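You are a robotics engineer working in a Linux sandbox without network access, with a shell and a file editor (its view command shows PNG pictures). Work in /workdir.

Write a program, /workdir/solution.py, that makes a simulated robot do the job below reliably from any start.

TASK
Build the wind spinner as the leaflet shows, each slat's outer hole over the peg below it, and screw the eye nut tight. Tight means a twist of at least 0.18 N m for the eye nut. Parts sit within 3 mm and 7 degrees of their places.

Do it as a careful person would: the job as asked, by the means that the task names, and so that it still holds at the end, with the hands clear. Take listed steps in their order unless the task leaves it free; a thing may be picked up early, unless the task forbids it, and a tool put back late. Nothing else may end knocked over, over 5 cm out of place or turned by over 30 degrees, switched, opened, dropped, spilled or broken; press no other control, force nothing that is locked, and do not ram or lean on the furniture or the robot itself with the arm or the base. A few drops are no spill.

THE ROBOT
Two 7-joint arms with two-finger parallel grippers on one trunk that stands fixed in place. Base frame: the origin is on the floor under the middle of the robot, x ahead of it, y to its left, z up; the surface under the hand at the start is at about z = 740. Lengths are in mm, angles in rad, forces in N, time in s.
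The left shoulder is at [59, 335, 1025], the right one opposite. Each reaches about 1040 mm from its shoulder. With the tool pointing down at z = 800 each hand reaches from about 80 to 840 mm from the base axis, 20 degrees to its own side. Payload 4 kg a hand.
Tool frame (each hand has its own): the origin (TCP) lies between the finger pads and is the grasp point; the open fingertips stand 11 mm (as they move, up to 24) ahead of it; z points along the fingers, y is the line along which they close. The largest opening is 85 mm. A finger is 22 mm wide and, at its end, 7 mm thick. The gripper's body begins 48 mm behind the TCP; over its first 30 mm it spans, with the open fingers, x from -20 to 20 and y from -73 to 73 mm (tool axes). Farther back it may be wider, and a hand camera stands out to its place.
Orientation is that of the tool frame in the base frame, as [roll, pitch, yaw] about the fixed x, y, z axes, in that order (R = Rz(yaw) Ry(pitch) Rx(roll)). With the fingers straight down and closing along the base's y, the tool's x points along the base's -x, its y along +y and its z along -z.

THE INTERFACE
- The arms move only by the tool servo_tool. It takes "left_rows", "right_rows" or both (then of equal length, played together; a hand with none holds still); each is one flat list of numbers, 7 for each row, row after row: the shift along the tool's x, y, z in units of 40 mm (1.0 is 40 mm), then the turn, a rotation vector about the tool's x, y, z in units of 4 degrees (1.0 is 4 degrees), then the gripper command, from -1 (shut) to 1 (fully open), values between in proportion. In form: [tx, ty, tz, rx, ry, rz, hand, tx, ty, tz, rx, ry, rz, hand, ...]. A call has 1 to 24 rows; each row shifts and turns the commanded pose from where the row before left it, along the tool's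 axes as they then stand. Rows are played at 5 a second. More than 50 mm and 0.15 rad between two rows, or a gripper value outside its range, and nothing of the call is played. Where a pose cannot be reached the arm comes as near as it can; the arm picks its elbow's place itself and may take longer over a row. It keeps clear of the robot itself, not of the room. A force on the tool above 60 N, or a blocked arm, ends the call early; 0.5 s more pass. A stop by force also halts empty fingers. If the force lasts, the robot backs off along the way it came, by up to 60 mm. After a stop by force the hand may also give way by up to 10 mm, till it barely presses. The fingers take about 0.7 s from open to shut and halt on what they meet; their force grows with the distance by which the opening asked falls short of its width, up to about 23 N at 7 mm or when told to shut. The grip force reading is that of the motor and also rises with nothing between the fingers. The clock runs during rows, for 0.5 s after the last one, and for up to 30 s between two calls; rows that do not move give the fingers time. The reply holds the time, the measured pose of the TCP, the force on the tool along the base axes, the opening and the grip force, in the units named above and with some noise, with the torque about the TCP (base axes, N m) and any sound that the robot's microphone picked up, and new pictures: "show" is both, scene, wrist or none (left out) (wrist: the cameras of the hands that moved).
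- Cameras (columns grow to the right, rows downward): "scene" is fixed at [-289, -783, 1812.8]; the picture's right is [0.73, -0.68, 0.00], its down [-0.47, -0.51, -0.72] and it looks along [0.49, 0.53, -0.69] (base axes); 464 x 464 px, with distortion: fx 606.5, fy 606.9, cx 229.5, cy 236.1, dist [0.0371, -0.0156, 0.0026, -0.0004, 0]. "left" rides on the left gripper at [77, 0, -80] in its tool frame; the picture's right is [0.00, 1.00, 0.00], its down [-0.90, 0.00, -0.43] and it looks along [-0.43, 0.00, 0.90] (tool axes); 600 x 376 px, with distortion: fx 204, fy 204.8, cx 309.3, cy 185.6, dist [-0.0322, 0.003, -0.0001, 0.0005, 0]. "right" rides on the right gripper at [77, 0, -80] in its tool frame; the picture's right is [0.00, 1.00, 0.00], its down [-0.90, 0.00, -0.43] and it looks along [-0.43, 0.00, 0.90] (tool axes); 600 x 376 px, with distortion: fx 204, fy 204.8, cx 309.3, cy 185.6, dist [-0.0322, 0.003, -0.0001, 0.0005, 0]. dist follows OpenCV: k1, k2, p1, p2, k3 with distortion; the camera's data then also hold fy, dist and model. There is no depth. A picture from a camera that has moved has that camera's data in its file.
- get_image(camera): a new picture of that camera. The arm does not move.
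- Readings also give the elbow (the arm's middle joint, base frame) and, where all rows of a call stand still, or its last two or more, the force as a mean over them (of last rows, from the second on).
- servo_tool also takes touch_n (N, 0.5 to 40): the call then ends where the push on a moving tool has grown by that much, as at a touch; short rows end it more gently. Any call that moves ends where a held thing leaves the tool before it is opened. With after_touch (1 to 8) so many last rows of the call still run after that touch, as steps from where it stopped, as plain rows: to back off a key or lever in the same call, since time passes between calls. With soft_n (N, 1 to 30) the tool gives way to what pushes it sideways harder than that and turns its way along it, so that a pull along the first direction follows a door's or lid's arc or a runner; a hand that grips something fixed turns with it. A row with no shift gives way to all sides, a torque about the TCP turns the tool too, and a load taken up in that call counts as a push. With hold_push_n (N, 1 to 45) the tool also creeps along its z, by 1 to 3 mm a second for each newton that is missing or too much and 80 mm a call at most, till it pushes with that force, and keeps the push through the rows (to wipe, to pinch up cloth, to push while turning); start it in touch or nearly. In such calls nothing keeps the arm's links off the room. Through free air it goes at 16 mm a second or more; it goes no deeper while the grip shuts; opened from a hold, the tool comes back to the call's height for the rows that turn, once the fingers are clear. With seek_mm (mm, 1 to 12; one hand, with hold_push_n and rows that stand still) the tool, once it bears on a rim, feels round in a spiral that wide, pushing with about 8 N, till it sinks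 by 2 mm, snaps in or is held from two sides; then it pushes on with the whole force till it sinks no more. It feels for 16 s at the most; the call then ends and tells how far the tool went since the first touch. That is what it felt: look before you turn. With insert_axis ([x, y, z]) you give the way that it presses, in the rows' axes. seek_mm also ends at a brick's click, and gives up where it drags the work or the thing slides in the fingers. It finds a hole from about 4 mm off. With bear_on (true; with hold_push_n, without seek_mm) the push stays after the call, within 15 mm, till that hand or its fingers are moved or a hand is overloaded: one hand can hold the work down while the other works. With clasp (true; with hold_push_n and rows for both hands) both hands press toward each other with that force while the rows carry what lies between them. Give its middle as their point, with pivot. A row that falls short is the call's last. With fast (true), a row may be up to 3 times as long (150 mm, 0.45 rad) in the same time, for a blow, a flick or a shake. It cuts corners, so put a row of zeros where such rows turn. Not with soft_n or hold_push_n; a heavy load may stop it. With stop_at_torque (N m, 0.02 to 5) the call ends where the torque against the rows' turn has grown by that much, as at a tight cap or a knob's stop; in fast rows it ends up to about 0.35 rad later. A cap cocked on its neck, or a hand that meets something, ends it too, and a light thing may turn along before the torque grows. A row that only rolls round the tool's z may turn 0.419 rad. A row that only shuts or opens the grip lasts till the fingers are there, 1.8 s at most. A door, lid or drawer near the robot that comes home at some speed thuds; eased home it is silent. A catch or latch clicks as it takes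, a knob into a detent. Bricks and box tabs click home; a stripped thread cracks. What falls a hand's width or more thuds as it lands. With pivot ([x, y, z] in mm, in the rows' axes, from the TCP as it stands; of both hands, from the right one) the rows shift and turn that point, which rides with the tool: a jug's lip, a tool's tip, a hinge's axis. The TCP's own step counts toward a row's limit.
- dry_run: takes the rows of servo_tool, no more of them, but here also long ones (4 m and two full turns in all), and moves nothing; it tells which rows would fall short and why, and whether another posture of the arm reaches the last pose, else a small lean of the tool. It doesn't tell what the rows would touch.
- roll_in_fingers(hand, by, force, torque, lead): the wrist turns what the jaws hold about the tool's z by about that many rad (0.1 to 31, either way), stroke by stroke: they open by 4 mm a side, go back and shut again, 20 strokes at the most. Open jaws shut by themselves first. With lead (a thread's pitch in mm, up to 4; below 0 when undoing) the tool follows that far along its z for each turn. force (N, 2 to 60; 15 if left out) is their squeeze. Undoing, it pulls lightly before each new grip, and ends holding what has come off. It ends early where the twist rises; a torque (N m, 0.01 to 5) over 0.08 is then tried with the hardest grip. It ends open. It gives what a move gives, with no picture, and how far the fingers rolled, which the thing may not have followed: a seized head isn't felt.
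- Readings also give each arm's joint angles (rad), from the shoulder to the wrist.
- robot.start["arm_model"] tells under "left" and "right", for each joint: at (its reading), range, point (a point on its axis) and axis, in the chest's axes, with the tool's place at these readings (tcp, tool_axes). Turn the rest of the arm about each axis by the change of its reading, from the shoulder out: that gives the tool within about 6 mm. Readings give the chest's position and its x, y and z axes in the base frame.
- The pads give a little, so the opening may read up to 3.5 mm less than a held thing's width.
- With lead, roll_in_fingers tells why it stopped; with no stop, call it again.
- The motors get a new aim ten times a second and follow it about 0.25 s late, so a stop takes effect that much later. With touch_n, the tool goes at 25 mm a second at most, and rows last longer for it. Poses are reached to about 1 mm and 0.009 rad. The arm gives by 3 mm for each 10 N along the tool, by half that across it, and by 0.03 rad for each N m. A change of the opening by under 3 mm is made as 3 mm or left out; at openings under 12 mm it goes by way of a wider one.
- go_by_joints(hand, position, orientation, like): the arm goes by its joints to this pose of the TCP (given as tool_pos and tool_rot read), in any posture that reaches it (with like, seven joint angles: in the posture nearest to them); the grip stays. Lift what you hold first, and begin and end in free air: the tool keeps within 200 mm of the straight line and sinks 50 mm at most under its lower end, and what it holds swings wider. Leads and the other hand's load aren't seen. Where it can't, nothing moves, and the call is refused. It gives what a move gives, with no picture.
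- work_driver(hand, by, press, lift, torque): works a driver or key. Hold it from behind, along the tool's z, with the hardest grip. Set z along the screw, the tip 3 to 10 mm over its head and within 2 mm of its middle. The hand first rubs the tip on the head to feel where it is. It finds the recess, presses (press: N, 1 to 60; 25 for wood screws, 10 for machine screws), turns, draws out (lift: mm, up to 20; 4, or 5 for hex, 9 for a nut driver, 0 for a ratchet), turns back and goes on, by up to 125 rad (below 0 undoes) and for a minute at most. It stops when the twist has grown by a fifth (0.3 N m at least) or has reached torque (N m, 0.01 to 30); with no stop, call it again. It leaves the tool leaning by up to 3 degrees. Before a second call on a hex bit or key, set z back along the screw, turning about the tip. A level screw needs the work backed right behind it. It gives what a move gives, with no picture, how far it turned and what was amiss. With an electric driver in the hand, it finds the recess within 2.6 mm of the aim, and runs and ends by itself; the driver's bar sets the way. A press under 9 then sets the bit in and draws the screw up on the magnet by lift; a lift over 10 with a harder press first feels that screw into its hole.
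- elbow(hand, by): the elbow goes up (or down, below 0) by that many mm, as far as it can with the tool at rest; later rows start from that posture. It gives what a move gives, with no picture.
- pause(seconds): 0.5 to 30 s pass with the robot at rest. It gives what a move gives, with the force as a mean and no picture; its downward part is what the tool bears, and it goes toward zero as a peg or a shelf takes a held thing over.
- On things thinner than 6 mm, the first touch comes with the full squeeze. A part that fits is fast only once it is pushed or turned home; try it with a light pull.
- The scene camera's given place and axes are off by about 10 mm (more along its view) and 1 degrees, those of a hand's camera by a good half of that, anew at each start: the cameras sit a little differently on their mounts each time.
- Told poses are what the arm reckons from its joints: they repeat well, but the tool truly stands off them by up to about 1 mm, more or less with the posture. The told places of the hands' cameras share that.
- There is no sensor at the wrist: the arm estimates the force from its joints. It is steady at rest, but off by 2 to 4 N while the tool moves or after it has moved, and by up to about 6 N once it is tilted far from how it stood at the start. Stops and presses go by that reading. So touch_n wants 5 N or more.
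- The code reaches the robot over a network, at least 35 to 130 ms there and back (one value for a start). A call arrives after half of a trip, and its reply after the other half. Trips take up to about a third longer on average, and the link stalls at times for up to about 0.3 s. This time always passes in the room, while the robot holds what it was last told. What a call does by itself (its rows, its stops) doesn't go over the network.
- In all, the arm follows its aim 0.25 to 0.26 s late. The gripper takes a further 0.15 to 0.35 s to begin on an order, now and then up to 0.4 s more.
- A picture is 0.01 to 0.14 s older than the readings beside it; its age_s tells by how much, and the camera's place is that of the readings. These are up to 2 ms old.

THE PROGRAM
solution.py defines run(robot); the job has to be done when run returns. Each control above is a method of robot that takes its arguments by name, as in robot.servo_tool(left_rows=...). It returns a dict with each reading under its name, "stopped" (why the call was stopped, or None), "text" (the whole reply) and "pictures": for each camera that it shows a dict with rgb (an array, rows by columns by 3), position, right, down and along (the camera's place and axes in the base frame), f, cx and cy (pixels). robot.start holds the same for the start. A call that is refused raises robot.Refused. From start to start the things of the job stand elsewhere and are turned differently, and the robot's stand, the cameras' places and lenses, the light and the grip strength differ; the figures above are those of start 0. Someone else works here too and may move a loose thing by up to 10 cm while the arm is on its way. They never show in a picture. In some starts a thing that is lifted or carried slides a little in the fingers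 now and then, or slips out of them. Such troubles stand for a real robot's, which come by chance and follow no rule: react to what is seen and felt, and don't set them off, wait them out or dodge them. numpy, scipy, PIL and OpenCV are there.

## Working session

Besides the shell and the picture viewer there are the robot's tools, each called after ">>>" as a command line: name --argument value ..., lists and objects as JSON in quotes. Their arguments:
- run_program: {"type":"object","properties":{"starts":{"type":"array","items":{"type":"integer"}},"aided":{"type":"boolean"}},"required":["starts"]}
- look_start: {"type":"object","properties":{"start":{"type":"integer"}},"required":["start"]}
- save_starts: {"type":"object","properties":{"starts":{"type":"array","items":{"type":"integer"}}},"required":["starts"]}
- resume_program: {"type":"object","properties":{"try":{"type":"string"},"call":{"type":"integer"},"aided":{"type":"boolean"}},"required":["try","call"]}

Start 0 reads:
time: 0.0
left_tool_pos: [507.9, 193.4, 1035.0]
left_tool_rot: [-3.142, 0.002, 3.141]
left_wrist_force: [0.0, 0.0, 0.0]
left_moment: [0.0, 0.0, 0.0]
left_opening: 85.2
left_grip_force: 0.0
left_joint angles: [-0.129, 0.478, -0.684, 1.381, 0.3, 1.386, 2.588]
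left_elbow: [248.0, 361.0, 1400.1]
right_tool_pos: [413.8, -200.4, 1100.3]
right_tool_rot: [-3.142, 0.0, -3.141]
right_wrist_force: [0.0, 0.0, 0.0]
right_moment: [0.0, 0.0, 0.0]
right_opening: 85.2
right_grip_force: 0.0
right_joint angles: [-0.532, 0.372, -1.262, 1.492, 0.353, 1.534, 2.421]
right_elbow: [182.0, -413.0, 1419.2]
chest position: [0.0, 0.1, 1025.0]
chest axes: [[1.0, 0.0004, 0.0], [-0.0004, 1.0, 0.0], [0.0, 0.0, 1.0]]
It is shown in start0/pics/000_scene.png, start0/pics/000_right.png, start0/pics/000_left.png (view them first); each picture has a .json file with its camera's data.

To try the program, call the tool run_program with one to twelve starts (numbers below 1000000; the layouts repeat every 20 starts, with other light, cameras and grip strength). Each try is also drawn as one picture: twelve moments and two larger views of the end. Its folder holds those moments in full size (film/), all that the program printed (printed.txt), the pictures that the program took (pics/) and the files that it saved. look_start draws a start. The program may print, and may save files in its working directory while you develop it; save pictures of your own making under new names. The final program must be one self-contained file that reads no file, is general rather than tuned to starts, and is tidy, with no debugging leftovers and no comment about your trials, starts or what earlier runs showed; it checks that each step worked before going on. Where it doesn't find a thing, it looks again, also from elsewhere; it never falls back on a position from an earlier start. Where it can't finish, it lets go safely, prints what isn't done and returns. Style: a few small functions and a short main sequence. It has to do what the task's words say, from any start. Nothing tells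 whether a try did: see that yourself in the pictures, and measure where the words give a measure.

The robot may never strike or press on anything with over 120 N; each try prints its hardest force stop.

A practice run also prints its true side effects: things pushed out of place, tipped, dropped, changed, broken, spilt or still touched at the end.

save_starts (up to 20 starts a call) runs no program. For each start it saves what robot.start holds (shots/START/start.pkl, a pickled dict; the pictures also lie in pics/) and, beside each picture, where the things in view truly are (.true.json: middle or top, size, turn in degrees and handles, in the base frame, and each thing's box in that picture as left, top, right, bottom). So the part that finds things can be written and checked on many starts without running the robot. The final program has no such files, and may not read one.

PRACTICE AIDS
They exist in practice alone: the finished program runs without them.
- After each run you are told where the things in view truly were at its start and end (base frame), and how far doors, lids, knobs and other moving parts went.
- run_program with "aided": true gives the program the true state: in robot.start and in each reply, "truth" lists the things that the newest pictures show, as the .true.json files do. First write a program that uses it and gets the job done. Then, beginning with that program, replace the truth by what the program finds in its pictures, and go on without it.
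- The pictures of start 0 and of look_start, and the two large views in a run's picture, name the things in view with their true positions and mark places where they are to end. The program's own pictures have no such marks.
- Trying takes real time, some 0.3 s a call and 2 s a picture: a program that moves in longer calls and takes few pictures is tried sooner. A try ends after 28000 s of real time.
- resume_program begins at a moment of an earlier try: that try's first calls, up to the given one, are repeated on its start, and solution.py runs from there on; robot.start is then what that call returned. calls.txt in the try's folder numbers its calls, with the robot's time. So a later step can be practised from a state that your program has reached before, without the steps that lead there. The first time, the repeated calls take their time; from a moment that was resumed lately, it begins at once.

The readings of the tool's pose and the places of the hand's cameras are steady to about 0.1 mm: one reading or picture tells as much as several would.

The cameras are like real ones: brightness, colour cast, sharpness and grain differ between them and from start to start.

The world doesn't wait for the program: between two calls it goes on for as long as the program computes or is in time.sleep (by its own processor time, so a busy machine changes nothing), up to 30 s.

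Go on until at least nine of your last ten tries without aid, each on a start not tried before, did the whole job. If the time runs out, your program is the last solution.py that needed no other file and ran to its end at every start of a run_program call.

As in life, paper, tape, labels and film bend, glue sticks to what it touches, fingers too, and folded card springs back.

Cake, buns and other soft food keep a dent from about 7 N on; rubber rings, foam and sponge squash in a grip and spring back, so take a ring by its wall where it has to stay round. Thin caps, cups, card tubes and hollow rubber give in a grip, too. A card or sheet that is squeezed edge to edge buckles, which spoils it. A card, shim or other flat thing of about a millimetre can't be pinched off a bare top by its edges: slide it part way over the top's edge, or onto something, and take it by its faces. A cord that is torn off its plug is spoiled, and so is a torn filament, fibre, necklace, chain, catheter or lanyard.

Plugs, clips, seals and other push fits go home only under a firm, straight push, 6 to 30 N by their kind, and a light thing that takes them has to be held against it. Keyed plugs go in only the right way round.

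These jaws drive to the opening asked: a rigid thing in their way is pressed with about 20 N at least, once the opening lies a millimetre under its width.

```bash
cd /workdir; ls -laR . | head -50; cat start0/pics/*.json; nproc; free -g; python3 -c "import cv2, scipy, numpy; print(cv2.__version__, scipy.__version__, numpy.__version__)"
```

```text
.:
total 16
drwxr-xr-x  4 agent agent 4096 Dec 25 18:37 .
drwxr-xr-x 22 root  root  4096 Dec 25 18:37 ..
drwxr-xr-x  2 agent agent 4096 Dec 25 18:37 pics
drwxr-xr-x  3 agent agent 4096 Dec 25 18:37 start0

./pics:
total 8
drwxr-xr-x 2 agent agent 4096 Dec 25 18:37 .
drwxr-xr-x 4 agent agent 4096 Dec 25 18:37 ..

./start0:
total 12
drwxr-xr-x 3 agent agent 4096 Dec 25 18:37 .
drwxr-xr-x 4 agent agent 4096 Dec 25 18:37 ..
drwxr-xr-x 2 agent agent 4096 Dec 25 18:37 pics

./start0/pics:
total 956
drwxr-xr-x 2 agent agent   4096 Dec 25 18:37 .
drwxr-xr-x 3 agent agent   4096 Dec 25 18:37 ..
-rw-r--r-- 1 agent agent    267 Jan  1  1970 000_left.json
-rw-r--r-- 1 agent agent 294565 Jan  1  1970 000_left.png
-rw-r--r-- 1 agent agent    271 Jan  1  1970 000_right.json
-rw-r--r-- 1 agent agent 335620 Jan  1  1970 000_right.png
-rw-r--r-- 1 agent agent    277 Jan  1  1970 000_scene.json
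-rw-r--r-- 1 agent agent 326534 Jan  1  1970 000_scene.png
{"position": [430.8, 193.9, 1114.6], "right": [-0.0002, 1.0, 0.0005], "down": [0.9022, 0.0, 0.4313], "along": [0.4313, 0.0006, -0.9022], "f": 204.0, "cx": 309.3, "cy": 185.6, "fy": 204.8, "dist": [-0.0322, 0.003, -0.0001, 0.0005, 0], "model": "radial", "age_s": 0.05}{"position": [336.6, -200.1, 1179.2], "right": [0.0002, 1.0, 0.0018], "down": [0.9023, -0.001, 0.4311], "along": [0.4311, 0.0015, -0.9023], "f": 204.0, "cx": 309.3, "cy": 185.6, "fy": 204.8, "dist": [-0.0322, 0.003, -0.0001, 0.0005, 0], "model": "radial", "age_s": 0.052}{"position": [-289.0, -783.0, 1812.8], "right": [0.7329, -0.6803, 0.0], "down": [-0.4716, -0.5081, -0.7207], "along": [0.4903, 0.5282, -0.6933], "f": 606.5, "cx": 229.5, "cy": 236.1, "fy": 606.9, "dist": [0.0371, -0.0156, 0.0026, -0.0004, 0], "model": "radial", "age_s": 0.032}2
               total        used        free      shared  buff/cache   available
Mem:               3           0           3           0           0           3
Swap:              0           0           0
4.12.0 1.16.1 2.3.5
```

View /workdir/start0/pics/000_scene.png

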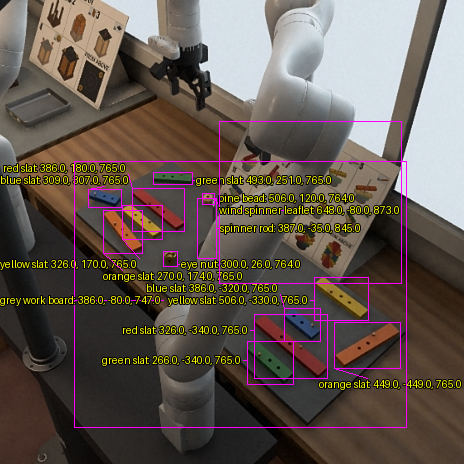

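View /workdir/start0/pics/000_right.png

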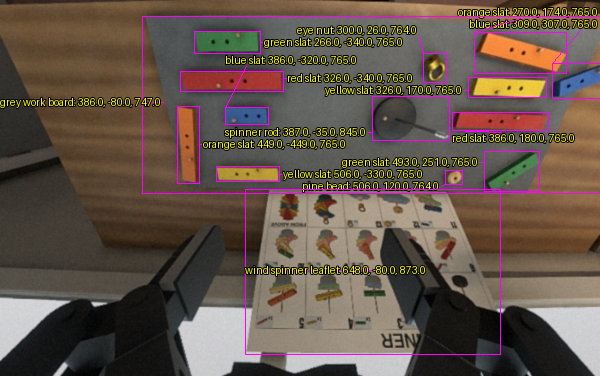

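View /workdir/start0/pics/000_left.png

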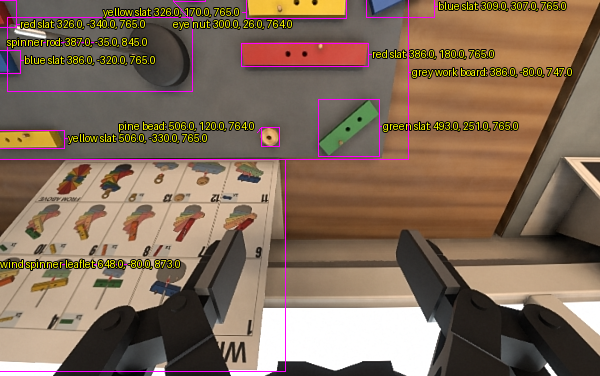

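>>> save_starts --starts '[0,1,2,3,4,5,6,7,8,9,10,11,12,13,14,15,16,17,18,19]'

```text
shots/0: start.pkl, pics/000_scene.true.json, pics/000_right.true.json, pics/000_left.true.json
shots/1: start.pkl, pics/000_scene.true.json, pics/000_right.true.json, pics/000_left.true.json
shots/2: start.pkl, pics/000_scene.true.json, pics/000_right.true.json, pics/000_left.true.json
shots/3: start.pkl, pics/000_scene.true.json, pics/000_right.true.json, pics/000_left.true.json
shots/4: start.pkl, pics/000_scene.true.json, pics/000_right.true.json, pics/000_left.true.json
shots/5: start.pkl, pics/000_scene.true.json, pics/000_right.true.json, pics/000_left.true.json
shots/6: start.pkl, pics/000_scene.true.json, pics/000_right.true.json, pics/000_left.true.json
shots/7: start.pkl, pics/000_scene.true.json, pics/000_right.true.json, pics/000_left.true.json
shots/8: start.pkl, pics/000_scene.true.json, pics/000_right.true.json, pics/000_left.true.json
shots/9: start.pkl, pics/000_scene.true.json, pics/000_right.true.json, pics/000_left.true.json
shots/10: start.pkl, pics/000_scene.true.json, pics/000_right.true.json, pics/000_left.true.json
shots/11: start.pkl, pics/000_scene.true.json, pics/000_right.true.json, pics/000_left.true.json
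shots/12: start.pkl, pics/000_scene.true.json, pics/000_right.true.json, pics/000_left.true.json
shots/13: start.pkl, pics/000_scene.true.json, pics/000_right.true.json, pics/000_left.true.json
shots/14: start.pkl, pics/000_scene.true.json, pics/000_right.true.json, pics/000_left.true.json
shots/15: start.pkl, pics/000_scene.true.json, pics/000_right.true.json, pics/000_left.true.json
shots/16: start.pkl, pics/000_scene.true.json, pics/000_right.true.json, pics/000_left.true.json
shots/17: start.pkl, pics/000_scene.true.json, pics/000_right.true.json, pics/000_left.true.json
shots/18: start.pkl, pics/000_scene.true.json, pics/000_right.true.json, pics/000_left.true.json
shots/19: start.pkl, pics/000_scene.true.json, pics/000_right.true.json, pics/000_left.true.json
```

>>> look_start --start 1

```text
time: 0.0
left_tool_pos: [483.4, 247.7, 1058.9]
left_tool_rot: [-3.142, 0.0, 3.142]
left_wrist_force: [0.0, 0.0, 0.0]
left_moment: [0.0, 0.0, 0.0]
left_opening: 85.2
left_grip_force: 0.0
left_joint angles: [-0.335, 0.394, -0.782, 1.443, 0.278, 1.417, 2.691]
left_elbow: [205.9, 389.1, 1414.9]
right_tool_pos: [522.7, -148.7, 1023.4]
right_tool_rot: [3.14, 0.0, 3.141]
right_wrist_force: [0.0, 0.0, 0.0]
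right_moment: [0.0, 0.0, 0.0]
right_opening: 85.2
right_grip_force: 0.1
right_joint angles: [-0.03, 0.562, -0.703, 1.302, 0.354, 1.401, 2.489]
right_elbow: [279.8, -343.0, 1382.9]
chest position: [-0.2, -0.0, 1024.8]
chest axes: [[1.0, 0.0004, 0.0], [-0.0004, 1.0, 0.0], [0.0, 0.0, 1.0]]
pictures: runs/002_start1/pics/000_scene.png, runs/002_start1/pics/000_right.png, runs/002_start1/pics/000_left.png
```

```bash
cd /workdir; ls shots/0 shots/0/pics; cat shots/0/pics/000_scene.true.json; echo; cat shots/0/pics/000_right.true.json | head -c 1500; python3 -c "
import pickle
d=pickle.load(open('shots/0/start.pkl','rb'))
for k,v in d.items():
    if k=='pictures':
        for c,p in v.items(): print(c,{kk:(vv if kk!='rgb' else vv.shape) for kk,vv in p.items()})
    else: print(k,repr(v))
"
```

```text
shots/0:
pics
start.pkl

shots/0/pics:
000_left.json
000_left.png
000_left.true.json
000_right.json
000_right.png
000_right.true.json
000_scene.json
000_scene.png
000_scene.true.json
{"time_s": 0.0, "things": [{"name": "spinner rod", "centre": [387.0, -35.0, 845.0], "size": [80.0, 80.0, 179.0], "yaw": 86.0, "tilt": 0, "foot_top_z": [755.0, 934.0], "box": [197, 198, 216, 258]}, {"name": "blue slat", "centre": [309.0, 307.0, 765.0], "size": [80.0, 28.0, 21.0], "yaw": 113.0, "tilt": 0, "foot_top_z": [755.0, 776.0], "box": [88, 189, 121, 207]}, {"name": "green slat", "centre": [266.0, -340.0, 765.0], "size": [105.0, 28.0, 21.0], "yaw": 90.0, "tilt": 0, "foot_top_z": [755.0, 776.0], "box": [247, 341, 293, 384]}, {"name": "yellow slat", "centre": [326.0, 170.0, 765.0], "size": [130.0, 28.0, 21.0], "yaw": -90.0, "tilt": 0, "foot_top_z": [755.0, 776.0], "box": [122, 205, 162, 239]}, {"name": "orange slat", "centre": [449.0, -449.0, 765.0], "size": [155.0, 28.0, 21.0], "yaw": -10.0, "tilt":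 0, "foot_top_z": [755.0, 776.0], "box": [334, 322, 400, 368]}, {"name": "red slat", "centre": [386.0, 180.0, 765.0], "size": [180.0, 28.0, 21.0], "yaw": 90.0, "tilt": 0, "foot_top_z": [755.0, 776.0], "box": [132, 188, 184, 231]}, {"name": "red slat", "centre": [326.0, -340.0, 765.0], "size": [180.0, 28.0, 21.0], "yaw": -90.0, "tilt": 0, "foot_top_z": [755.0, 776.0], "box": [254, 314, 327, 378]}, {"name": "orange slat", "centre": [270.0, 174.0, 765.0], "size": [155.0, 28.0, 21.0], "yaw": 81.0, "tilt": 0, "foot_top_z": [755.0, 776.0], "box": [103, 210, 142, 253]}, {"name": "yellow slat", "centre": [506.0, -330.0, 765.0], "size": [130.0, 28.0, 21.0], "yaw": 90.0, "tilt": 0, "foot_top_z": [755.0, 776.0], "box": [314, 277, 368, 320]}, {"name": "green slat", "centre": [493.0, 251.0, 765.0], "size": [105.0, 28.0, 21.0], "yaw": -48.0, "tilt": 0, "foot_top_z": [755.0, 776.0], "box": [153, 172, 192, 184]}, {"name": "blue slat", "centre": [386.0, -320.0, 765.0], "size": [80.0, 28.0, 21.0], "yaw": -90.0, "tilt": 0, "foot_top_z": [755.0, 776.0], "box": [284, 308, 320, 341]}, {"name": "pine bead", "centre": [506.0, 120.0, 764.0], "size": [30.0, 30.0, 18.0], "yaw": -90.0, "tilt": 0, "foot_top_z": [755.0, 773.0], "box": [202, 193, 214, 204]}, {"name": "eye nut", "centre": [300.0, 26.0, 764.0], "size": [36.0, 24.0, 44.0], "yaw": 140.0, "tilt": 107, "foot_top_z": [746.0, 781.0], "box": [163, 251, 177, 266]}, {"name": "wind spinner leaflet", "centre": [648.0, -80.0, 873.0], "size": [420.0, 193.0, 265.0], "yaw": -90.0, "tilt": 0, "foot_top_z": [740.0, 1005.0], "box": [219, 121, 401, 283]}, {"name": "grey work board", "centre": [386.0, -80.0, 747.0], "size": [800.0, 320.0, 15.0], "yaw": -90.0, "tilt": 0, "foot_top_z": [740.0, 755.0], "box": [74, 161, 406, 427]}]}
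{"time_s": 0.0, "things": [{"name": "spinner rod", "centre": [387.0, -35.0, 845.0], "size": [80.0, 80.0, 179.0], "yaw": 86.0, "tilt": 0, "foot_top_z": [755.0, 934.0], "box": [372, 96, 449, 140]}, {"name": "blue slat", "centre": [309.0, 307.0, 765.0], "size": [80.0, 28.0, 21.0], "yaw": 113.0, "tilt": 0, "foot_top_z": [755.0, 776.0], "box": [552, 63, 608, 98]}, {"name": "green slat", "centre": [266.0, -340.0, 765.0], "size": [105.0, 28.0, 21.0], "yaw": 90.0, "tilt": 0, "foot_top_z": [755.0, 776.0], "box": [194, 31, 260, 53]}, {"name": "yellow slat", "centre": [326.0, 170.0, 765.0], "size": [130.0, 28.0, 21.0], "yaw": -90.0, "tilt": 0, "foot_top_z": [755.0, 776.0], "box": [468, 77, 546, 97]}, {"name": "orange slat", "centre": [449.0, -449.0, 765.0], "size": [155.0, 28.0, 21.0], "yaw": -10.0, "tilt": 0, "foot_top_z": [755.0, 776.0], "box": [177, 106, 199, 183]}, {"name": "red slat", "centre": [386.0, 180.0, 765.0], "size": [180.0, 28.0, 21.0], "yaw": 90.0, "tilt": 0, "foot_top_z": [755.0, 776.0], "box": [452, 112, 548, 130]}, {"name": "red slat", "centre": [326.0, -340.0, 765.0], "size": [180.0, 28.0, 21.0], "yaw": -90.0, "tilt": 0, "foot_top_z": [755.0, 776.0], "box": [180, 71, 283, 91]}, {"name": "orange slat", "centre": [270.0, 174.0, 765.0], "size": [155.0, 28.0, 21.0], "yaw": 81.0, "tilt": 0, "foot_top_z": [755.0, 776.0], "box": [474, 32, 566, 73]}, {"name": "yellow slat", "centre": [506.0, -330.0, 765.0], "size": [130.0, 28.0, 21.0], "yaw": 90.0, "tilt": 0, "foot_top_z": [7stopped None
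text 'time: 0.0\nleft_tool_pos: [507.9, 193.4, 1035.0]\nleft_tool_rot: [-3.142, 0.002, 3.141]\nleft_wrist_force: [0.0, 0.0, 0.0]\nleft_moment: [0.0, 0.0, 0.0]\nleft_opening: 85.2\nleft_grip_force: 0.0\nleft_joint angles: [-0.129, 0.478, -0.684, 1.381, 0.3, 1.386, 2.588]\nleft_elbow: [248.0, 361.0, 1400.1]\nright_tool_pos: [413.8, -200.4, 1100.3]\nright_tool_rot: [-3.142, 0.0, -3.141]\nright_wrist_force: [0.0, 0.0, 0.0]\nright_moment: [0.0, 0.0, 0.0]\nright_opening: 85.2\nright_grip_force: 0.0\nright_joint angles: [-0.532, 0.372, -1.262, 1.492, 0.353, 1.534, 2.421]\nright_elbow: [182.0, -413.0, 1419.2]\nchest position: [0.0, 0.1, 1025.0]\nchest axes: [[1.0, 0.0004, 0.0], [-0.0004, 1.0, 0.0], [0.0, 0.0, 1.0]]'
time 0.0
left_tool_pos [507.9, 193.4, 1035.0]
left_tool_rot [-3.142, 0.002, 3.141]
left_wrist_force [0.0, 0.0, 0.0]
left_moment [0.0, 0.0, 0.0]
left_opening 85.2
left_grip_force 0.0
left_joint angles [-0.129, 0.478, -0.684, 1.381, 0.3, 1.386, 2.588]
left_elbow [248.0, 361.0, 1400.1]
right_tool_pos [413.8, -200.4, 1100.3]
right_tool_rot [-3.142, 0.0, -3.141]
right_wrist_force [0.0, 0.0, 0.0]
right_moment [0.0, 0.0, 0.0]
right_opening 85.2
right_grip_force 0.0
right_joint angles [-0.532, 0.372, -1.262, 1.492, 0.353, 1.534, 2.421]
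right_elbow [182.0, -413.0, 1419.2]
chest position [0.0, 0.1, 1025.0]
chest axes [[1.0, 0.0004, 0.0], [-0.0004, 1.0, 0.0], [0.0, 0.0, 1.0]]
scene {'position': array([-289. , -783. , 1812.8]), 'right': array([ 0.7329, -0.6803,  0.    ]), 'down': array([-0.4716, -0.5081, -0.7207]), 'along': array([ 0.4903,  0.5282, -0.6933]), 'f': 606.5, 'cx': 229.5, 'cy': 236.1, 'fy': 606.9, 'dist': array([ 0.0371, -0.0156,  0.0026, -0.0004,  0.    ]), 'model': 'radial', 'age_s': 0.032, 'rgb': (464, 464, 3)}
right {'position': array([ 336.6, -200.1, 1179.2]), 'right': array([2.0e-04, 1.0e+00, 1.8e-03]), 'down': array([ 0.9023, -0.001 ,  0.4311]), 'along': array([ 0.4311,  0.0015, -0.9023]), 'f': 204.0, 'cx': 309.3, 'cy': 185.6, 'fy': 204.8, 'dist': array([-0.0322,  0.003 , -0.0001,  0.0005,  0.    ]), 'model': 'radial', 'age_s': 0.052, 'rgb': (376, 600, 3)}
left {'position': array([ 430.8,  193.9, 1114.6]), 'right': array([-2.e-04,  1.e+00,  5.e-04]), 'down': array([0.9022, 0.    , 0.4313]), 'along': array([ 4.313e-01,  6.000e-04, -9.022e-01]), 'f': 204.0, 'cx': 309.3, 'cy': 185.6, 'fy': 204.8, 'dist': array([-0.0322,  0.003 , -0.0001,  0.0005,  0.    ]), 'model': 'radial', 'age_s': 0.05, 'rgb': (376, 600, 3)}
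arm_model {'left': {'at': [-0.12933, 0.47839, -0.68365, 1.38038, 0.3002, 1.38597, 2.58832], 'range': [[-3.05433, 3.05433], [-2.19911, 2.19911], [-3.05433, 3.05433], [0.03491, 2.53073], [-3.05433, 3.05433], [-2.04204, 2.04204], [-3.05433, 3.05433]], 'point': [[60.0, 330.0, -128.4], [59.3, 335.3, 0.0], [154.5, 354.1, 186.8], [247.7, 361.3, 375.4], [419.1, 248.2, 339.2], [507.7, 193.3, 319.9], [507.8, 193.1, 152.4]], 'axis': [[0.0, 0.0, -1.0], [-0.1289, 0.9917, 0.0], [0.4566, 0.0593, 0.8877], [0.456, 0.8411, -0.2908], [0.8366, -0.5166, -0.1824], [0.5254, 0.8508, 0.0], [0.0011, -0.0007, -1.0]], 'slides': [False, False, False, False, False, False, False], 'tcp': [507.9, 193.0, 10.4], 'tool_axes': [[-1.0, 0.0, -0.0011], [0.0, 1.0, -0.0007], [0.0011, -0.0007, -1.0]]}, 'right': {'at': [-0.5325, 0.37141, -1.26117, 1.49173, 0.35325, 1.53327, 2.42007], 'range': [[-3.05433, 3.05433], [-2.19911, 2.19911], [-3.05433, 3.05433], [0.03491, 2.53073], [-3.05433, 3.05433], [-2.04204, 2.04204], [-3.05433, 3.05433]], 'point': [[60.0, -330.0, -128.4], [57.3, -334.6, 0.0], [119.8, -378.9, 196.0], [181.7, -413.1, 394.3], [334.3, -271.0, 388.9], [413.6, -201.0, 385.0], [413.6, -200.8, 217.5]], 'axis': [[0.0, 0.0, 1.0], [0.5077, 0.8616, 0.0], [-0.3127, 0.1842, -0.9318], [-0.61, 0.713, 0.3457], [-0.7505, -0.6598, 0.0365], [-0.6603, 0.751, 0.0], [-0.0007, -0.0006, 1.0]], 'slides': [False, False, False, False, False, False, False], 'tcp': [413.8, -200.7, 75.5], 'tool_axes': [[-1.0, 0.0003, -0.0007], [0.0003, 1.0, 0.0006], [0.0007, 0.0006, -1.0]]}}
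```

View /workdir/runs/002_start1/pics/000_scene.png

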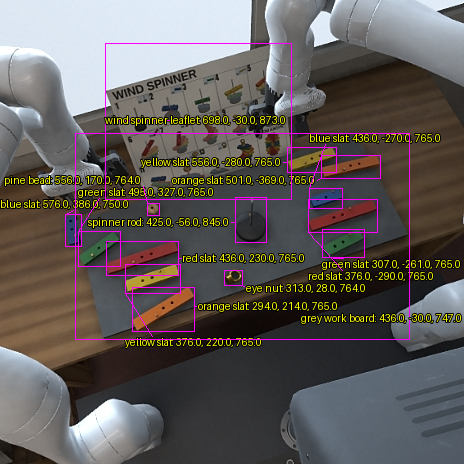

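View /workdir/runs/002_start1/pics/000_right.png

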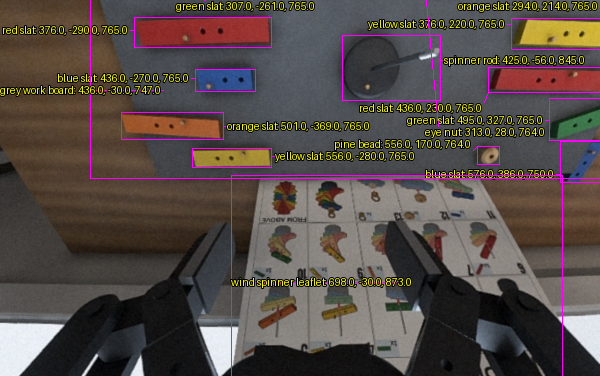

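```bash
cd /workdir; cat > tab.py <<'E'
import json,pickle,glob
import numpy as np
for s in range(20):
    th={}
    allt=[]
    for c in ['scene','left','right']:
        for t in json.load(open(f'shots/{s}/pics/000_{c}.true.json'))['things']:
            k=(t['name'],tuple(t['centre']))
            if k not in th: th[k]=t
    d=pickle.load(open(f'shots/{s}/start.pkl','rb'))
    print('== start',s,'L',d['left_tool_pos'],'R',d['right_tool_pos'],'scene',d['pictures']['scene']['position'],d['pictures']['scene']['rgb'].shape,d['pictures']['left']['rgb'].shape,d['pictures']['left']['f'], 'chest', d['chest position'])
    for k,t in th.items():
        print('  ',t['name'],[int(x) for x in t['centre']],[int(x) for x in t['size']],t['yaw'],t['tilt'],t['foot_top_z'], {a:b for a,b in t.items() if a not in ('name','centre','size','yaw','tilt','foot_top_z','box')} or '')
E
python3 tab.py | head -170
```

```text
== start 0 L [507.9, 193.4, 1035.0] R [413.8, -200.4, 1100.3] scene [-289.  -783.  1812.8] (464, 464, 3) (376, 600, 3) 204.0 chest [0.0, 0.1, 1025.0]
   spinner rod [387, -35, 845] [80, 80, 179] 86.0 0 [755.0, 934.0] 
   blue slat [309, 307, 765] [80, 28, 21] 113.0 0 [755.0, 776.0] 
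   green slat [266, -340, 765] [105, 28, 21] 90.0 0 [755.0, 776.0] 
   yellow slat [326, 170, 765] [130, 28, 21] -90.0 0 [755.0, 776.0] 
   orange slat [449, -449, 765] [155, 28, 21] -10.0 0 [755.0, 776.0] 
   red slat [386, 180, 765] [180, 28, 21] 90.0 0 [755.0, 776.0] 
   red slat [326, -340, 765] [180, 28, 21] -90.0 0 [755.0, 776.0] 
   orange slat [270, 174, 765] [155, 28, 21] 81.0 0 [755.0, 776.0] 
   yellow slat [506, -330, 765] [130, 28, 21] 90.0 0 [755.0, 776.0] 
   green slat [493, 251, 765] [105, 28, 21] -48.0 0 [755.0, 776.0] 
   blue slat [386, -320, 765] [80, 28, 21] -90.0 0 [755.0, 776.0] 
   pine bead [506, 120, 764] [30, 30, 18] -90.0 0 [755.0, 773.0] 
   eye nut [300, 26, 764] [36, 24, 44] 140.0 107 [746.0, 781.0] 
   wind spinner leaflet [648, -80, 873] [420, 193, 265] -90.0 0 [740.0, 1005.0] 
   grey work board [386, -80, 747] [800, 320, 15] -90.0 0 [740.0, 755.0] 
== start 1 L [483.4, 247.7, 1058.9] R [522.7, -148.7, 1023.4] scene [  33.2  111.7 1790.2] (464, 464, 3) (376, 600, 3) 204.0 chest [-0.2, -0.0, 1024.8]
   spinner rod [425, -56, 845] [80, 80, 179] 163.0 0 [755.0, 934.0] 
   blue slat [576, 386, 750] [80, 28, 21] 176.0 0 [740.0, 761.0] 
   green slat [307, -261, 765] [105, 28, 21] -82.0 0 [755.0, 776.0] 
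   yellow slat [376, 220, 765] [130, 28, 21] -90.0 0 [755.0, 776.0] 
   orange slat [501, -369, 765] [155, 28, 21] 85.0 0 [755.0, 776.0] 
   red slat [436, 230, 765] [180, 28, 21] 90.0 0 [755.0, 776.0] 
   red slat [376, -290, 765] [180, 28, 21] -90.0 0 [755.0, 776.0] 
   orange slat [294, 214, 765] [155, 28, 21] 103.0 0 [755.0, 776.0] 
   yellow slat [556, -280, 765] [130, 28, 21] 90.0 0 [755.0, 776.0] 
   green slat [495, 327, 765] [105, 28, 21] 110.0 0 [755.0, 776.0] 
   blue slat [436, -270, 765] [80, 28, 21] -90.0 0 [755.0, 776.0] 
   pine bead [556, 170, 764] [30, 30, 18] -90.0 0 [755.0, 773.0] 
   eye nut [313, 28, 764] [36, 24, 44] 18.0 107 [746.0, 781.0] 
   wind spinner leaflet [698, -30, 873] [420, 193, 265] -90.0 0 [740.0, 1005.0] 
   grey work board [436, -30, 747] [800, 320, 15] -90.0 0 [740.0, 755.0] 
== start 2 L [507.1, 195.3, 1020.2] R [491.3, -232.4, 1032.2] scene [ 139.6  782.  1418.7] (464, 464, 3) (376, 600, 3) 204.0 chest [0.1, -0.1, 1024.6]
   spinner rod [430, -29, 845] [80, 80, 179] 142.0 0 [755.0, 934.0] 
   blue slat [456, 395, 747] [80, 28, 21] -178.0 158 [733.0, 762.0] 
   green slat [361, -248, 765] [105, 28, 21] 145.0 0 [755.0, 776.0] 
   yellow slat [426, 220, 765] [130, 28, 21] -90.0 0 [755.0, 776.0] 
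   orange slat [546, -346, 765] [155, 28, 21] -99.0 0 [755.0, 776.0] 
   red slat [614, 380, 764] [180, 28, 21] 94.0 9 [740.0, 788.0] 
   red slat [442, -292, 765] [180, 28, 21] -90.0 0 [755.0, 776.0] 
   orange slat [354, 256, 765] [155, 28, 21] -84.0 0 [755.0, 776.0] 
   yellow slat [606, -280, 765] [130, 28, 21] 90.0 0 [755.0, 776.0] 
   green slat [546, 210, 765] [105, 28, 21] -90.0 0 [755.0, 776.0] 
   blue slat [486, -270, 765] [80, 28, 21] -90.0 0 [755.0, 776.0] 
   pine bead [606, 170, 764] [30, 30, 18] -90.0 0 [755.0, 773.0] 
   eye nut [568, 62, 764] [36, 24, 44] 10.0 107 [746.0, 781.0] 
   grey work board [486, -30, 747] [800, 320, 15] -90.0 0 [740.0, 755.0] 
   wind spinner leaflet [748, -30, 873] [420, 193, 265] -90.0 0 [740.0, 1005.0] 
== start 3 L [426.1, 497.0, 1077.4] R [375.2, 29.4, 1106.1] scene [-186.9   77.2 2113. ] (464, 464, 3) (376, 600, 3) 204.0 chest [-0.2, -0.1, 1024.8]
   spinner rod [399, 192, 845] [80, 80, 179] -173.0 0 [755.0, 934.0] 
   blue slat [460, 432, 765] [80, 28, 21] 47.0 0 [755.0, 776.0] 
   green slat [266, -190, 765] [105, 28, 21] 90.0 0 [755.0, 776.0] 
   yellow slat [386, 315, 765] [130, 28, 21] 127.0 0 [755.0, 776.0] 
   orange slat [441, -173, 765] [155, 28, 21] 84.0 0 [755.0, 776.0] 
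   red slat [566, 435, 750] [180, 28, 21] -84.0 0 [740.0, 761.0] 
   red slat [326, -190, 765] [180, 28, 21] -90.0 0 [755.0, 776.0] 
   orange slat [250, 287, 765] [155, 28, 21] 81.0 0 [755.0, 776.0] 
   yellow slat [506, -180, 765] [130, 28, 21] 90.0 0 [755.0, 776.0] 
   green slat [290, 430, 765] [105, 28, 21] -163.0 0 [755.0, 776.0] 
   blue slat [386, -170, 765] [80, 28, 21] -90.0 0 [755.0, 776.0] 
   pine bead [506, 270, 764] [30, 30, 18] -90.0 0 [755.0, 773.0] 
   eye nut [222, 158, 757] [36, 24, 44] -76.0 133 [729.0, 784.0] 
   grey work board [386, 70, 747] [800, 320, 15] -90.0 0 [740.0, 755.0] 
   wind spinner leaflet [648, 70, 873] [420, 193, 265] -90.0 0 [740.0, 1005.0] 
== start 4 L [544.0, 304.7, 1008.3] R [441.9, -128.7, 1099.9] scene [-105.1   63.3 2080.5] (464, 464, 3) (376, 600, 3) 204.0 chest [-0.1, -0.0, 1024.6]
   spinner rod [427, 16, 845] [80, 80, 179] 5.0 0 [755.0, 934.0] 
   blue slat [474, 376, 764] [80, 28, 21] -145.0 23 [740.0, 787.0] 
   green slat [316, -290, 765] [105, 28, 21] 90.0 0 [755.0, 776.0] 
   yellow slat [384, 245, 765] [130, 28, 21] -117.0 0 [755.0, 776.0] 
   orange slat [496, -300, 765] [155, 28, 21] -90.0 0 [755.0, 776.0] 
   red slat [602, 316, 764] [180, 28, 21] 70.0 18 [740.0, 788.0] 
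   red slat [376, -290, 765] [180, 28, 21] -90.0 0 [755.0, 776.0] 
   orange slat [316, 240, 765] [155, 28, 21] -90.0 0 [755.0, 776.0] 
   yellow slat [556, -280, 765] [130, 28, 21] 90.0 0 [755.0, 776.0] 
   green slat [496, 210, 765] [105, 28, 21] -90.0 0 [755.0, 776.0] 
   blue slat [428, -353, 765] [80, 28, 21] 97.0 0 [755.0, 776.0] 
   pine bead [556, 170, 764] [30, 30, 18] -90.0 0 [755.0, 773.0] 
   eye nut [335, 32, 764] [36, 24, 44] 169.0 107 [746.0, 781.0] 
   grey work board [436, -30, 747] [800, 320, 15] -90.0 0 [740.0, 755.0] 
   wind spinner leaflet [698, -30, 873] [420, 193, 265] -90.0 0 [740.0, 1005.0] 
== start 5 L [430.1, 161.9, 1082.2] R [508.0, -194.0, 1013.0] scene [  34.3 -793.3 1176.1] (464, 464, 3) (376, 600, 3) 204.0 chest [0.1, -0.1, 1025.0]
   spinner rod [516, -80, 845] [80, 80, 179] -90.0 0 [755.0, 934.0] 
   blue slat [636, 246, 765] [80, 28, 21] -123.0 0 [755.0, 776.0] 
   green slat [378, -300, 765] [105, 28, 21] 97.0 0 [755.0, 776.0] 
   yellow slat [561, 338, 750] [130, 28, 21] -178.0 0 [740.0, 761.0] 
   orange slat [546, -350, 765] [155, 28, 21] -90.0 0 [755.0, 776.0] 
   red slat [426, 139, 765] [180, 28, 21] 91.0 0 [755.0, 776.0] 
   red slat [426, -340, 765] [180, 28, 21] -90.0 0 [755.0, 776.0] 
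   orange slat [366, 190, 765] [155, 28, 21] -90.0 0 [755.0, 776.0] 
   yellow slat [606, -330, 765] [130, 28, 21] 90.0 0 [755.0, 776.0] 
   green slat [545, 203, 765] [105, 28, 21] -111.0 0 [755.0, 776.0] 
   blue slat [486, -320, 765] [80, 28, 21] -90.0 0 [755.0, 776.0] 
   pine bead [606, 120, 764] [30, 30, 18] -90.0 0 [755.0, 773.0] 
   eye nut [421, -45, 764] [36, 24, 44] -32.0 107 [746.0, 781.0] 
   grey work board [486, -80, 747] [800, 320, 15] -90.0 0 [740.0, 755.0] 
   wind spinner leaflet [748, -80, 873] [420, 193, 265] -90.0 0 [740.0, 1005.0] 
== start 6 L [498.9, 214.5, 1052.2] R [414.7, -198.6, 1080.2] scene [ -37.1 -721.2 1210.5] (464, 464, 3) (376, 600, 3) 204.0 chest [0.1, -0.0, 1024.8]
   spinner rod [434, -115, 845] [80, 80, 179] -33.0 0 [755.0, 934.0] 
   blue slat [572, 349, 750] [80, 28, 21] -9.0 0 [740.0, 761.0] 
   green slat [351, -361, 765] [105, 28, 21] -93.0 0 [755.0, 776.0] 
   yellow slat [426, 170, 765] [130, 28, 21] -90.0 0 [755.0, 776.0] 
   orange slat [546, -350, 765] [155, 28, 21] -90.0 0 [755.0, 776.0] 
   red slat [486, 180, 765] [180, 28, 21] 90.0 0 [755.0, 776.0] 
   red slat [414, -302, 765] [180, 28, 21] 83.0 0 [755.0, 776.0] 
   orange slat [376, 219, 765] [155, 28, 21] -91.0 0 [755.0, 776.0] 
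   yellow slat [606, -330, 765] [130, 28, 21] 90.0 0 [755.0, 776.0] 
   green slat [652, 293, 764] [105, 28, 21] 175.0 15 [740.0, 788.0] 
   blue slat [495, -344, 765] [80, 28, 21] -79.0 0 [755.0, 776.0] 
   pine bead [606, 120, 764] [30, 30, 18] -90.0 0 [755.0, 773.0] 
   eye nut [409, -21, 764] [36, 24, 44] 149.0 107 [746.0, 781.0] 
   grey work board [486, -80, 747] [800, 320, 15] -90.0 0 [740.0, 755.0] 
   wind spinner leaflet [748, -80, 873] [420, 193, 265] -90.0 0 [740.0, 1005.0] 
== start 7 L [448.2, 307.1, 1084.7] R [443.9, -120.9, 1069.7] scene [ -423.3 -1125.4  1800.3] (464, 464, 3) (376, 600, 3) 204.0 chest [-0.1, 0.1, 1024.9]
   spinner rod [377, 29, 845] [80, 80, 179] -10.0 0 [755.0, 934.0] 
   blue slat [501, 311, 765] [80, 28, 21] -46.0 0 [755.0, 776.0] 
   green slat [316, -240, 765] [105, 28, 21] 90.0 0 [755.0, 776.0] 
   yellow slat [376, 270, 765] [130, 28, 21] -90.0 0 [755.0, 776.0] 
   orange slat [496, -250, 765] [155, 28, 21] -90.0 0 [755.0, 776.0] 
   red slat [436, 280, 765] [180, 28, 21] 90.0 0 [755.0, 776.0] 
   red slat [376, -240, 765] [180, 28, 21] -90.0 0 [755.0, 776.0] 
   orange slat [316, 313, 765] [155, 28, 21] -76.0 0 [755.0, 776.0] 
   yellow slat [542, -278, 765] [130, 28, 21] 89.0 0 [755.0, 776.0] 
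   green slat [471, 411, 765] [105, 28, 21] -5.0 0 [755.0, 776.0] 
   blue slat [436, -220, 765] [80, 28, 21] -90.0 0 [755.0, 776.0] 
   pine bead [556, 220, 764] [30, 30, 18] -90.0 0 [755.0, 773.0] 
   eye nut [441, -103, 764] [36, 24, 44] 34.0 107 [746.0, 781.0] 
   grey work board [436, 20, 747] [800, 320, 15] -90.0 0 [740.0, 755.0] 
   wind spinner leaflet [698, 20, 873] [420, 193, 265] -90.0 0 [740.0, 1005.0] 
== start 8 L [500.5, 377.1, 1015.9] R [376.2, 4.9, 1090.2] scene [ 113.2  830.4 1408.7] (464, 464, 3) (376, 600, 3) 204.0 chest [-0.1, -0.1, 1024.8]
   spinner rod [408, 119, 845] [80, 80, 179] 81.0 0 [755.0, 934.0] 
   blue slat [511, 443, 765] [80, 28, 21] 139.0 0 [755.0, 776.0] 
   green slat [266, -190, 765] [105, 28, 21] 90.0 0 [755.0, 776.0] 
   yellow slat [349, 464, 765] [130, 28, 21] 177.0 0 [755.0, 776.0] 
   orange slat [446, -200, 765] [155, 28, 21] -90.0 0 [755.0, 776.0] 
   red slat [334, 291, 765] [180, 28, 21] 98.0 0 [755.0, 776.0] 
   red slat [326, -190, 765] [180, 28, 21] -90.0 0 [755.0, 776.0] 
   orange slat [266, 340, 765] [155, 28, 21] -90.0 0 [755.0, 776.0] 
   yellow slat [496, -208, 765] [130, 28, 21] -86.0 0 [755.0, 776.0] 
   green slat [446, 310, 765] [105, 28, 21] -90.0 0 [755.0, 776.0] 
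   blue slat [380, -197, 765] [80, 28, 21] 93.0 0 [755.0, 776.0] 
   pine bead [506, 270, 764] [30, 30, 18] -90.0 0 [755.0, 773.0] 
   eye nut [502, 23, 764] [36, 24, 44] -74.0 107 [746.0, 781.0] 
   grey work board [386, 70, 747] [800, 320, 15] -90.0 0 [740.0, 755.0] 
   wind spinner leaflet [648, 70, 873] [420, 193, 265] -90.0 0 [740.0, 1005.0] 
== start 9 L [504.2, 202.3, 1046.9] R [428.0, -167.5, 1087.5] scene [ 194.6   11.6 1798.3] (464, 464, 3) (376, 600, 3) 204.0 chest [0.1, 0.0, 1024.7]
   spinner rod [458, -29, 845] [80, 80, 179] 116.0 0 [755.0, 934.0] 
   blue slat [633, 173, 765] [80, 28, 21] 179.0 0 [755.0, 776.0] 
   green slat [366, -340, 765] [105, 28, 21] 90.0 0 [755.0, 776.0] 
   yellow slat [429, 316, 765] [130, 28, 21] -96.0 0 [755.0, 776.0] 
   orange slat [546, -350, 765] [155, 28, 21] -90.0 0 [755.0, 776.0] 
   red slat [486, 180, 765] [180, 28, 21] 90.0 0 [755.0, 776.0] 
   red slat [426, -340, 765] [180, 28, 21] -90.0 0 [755.0, 776.0] 
   orange slat [386, 150, 765] [155, 28, 21] 57.0 0 [755.0, 776.0] 
   yellow slat [606, -330, 765] [130, 28, 21] 90.0 0 [755.0, 776.0] 
   green slat [531, 288, 765] [105, 28, 21] 91.0 0 [755.0, 776.0] 
   blue slat [479, -343, 765] [80, 28, 21] 96.0 0 [755.0, 776.0] 
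   pine bead [606, 120, 764] [30, 30, 18] -90.0 0 [755.0, 773.0] 
   eye nut [322, -160, 757] [36, 24, 44] -71.0 132 [729.0, 785.0] 
   grey work board [486, -80, 747] [800, 320, 15] -90.0 0 [740.0, 755.0] 
   wind spinner leaflet [748, -80, 873] [420, 193, 265] -90.0 0 [740.0, 1005.0] 
== start 10 L [522.9, 346.1, 1007.0] R [538.1, -76.6, 1004.2] scene [  47.   -32.7 1794.1] (464, 464, 3) (376, 600, 3) 204.0 chest [0.1, -0.2, 1024.8]
   spinner rod [397, 34, 845] [80, 80, 179] 28.0 0 [755.0, 934.0] 
   blue slat [613, 463, 750] [80, 28, 21] -85.0 0 [740.0, 761.0] 
   green slat [301, -283, 765] [105, 28, 21] 73.0 0 [755.0, 776.0] 
   yellow slat [376, 320, 765] [130, 28, 21] -90.0 0 [755.0, 776.0] 
   orange slat [496, -200, 765] [155, 28, 21] -90.0 0 [755.0, 776.0] 
   red slat [469, 474, 765] [180, 28, 21] 153.0 15 [740.0, 790.0] 
   red slat [376, -190, 765] [180, 28, 21] -90.0 0 [755.0, 776.0] 
   orange slat [316, 340, 765] [155, 28, 21] -90.0 0 [755.0, 776.0] 
   yellow slat [556, -180, 765] [130, 28, 21] 90.0 0 [755.0, 776.0] 
```

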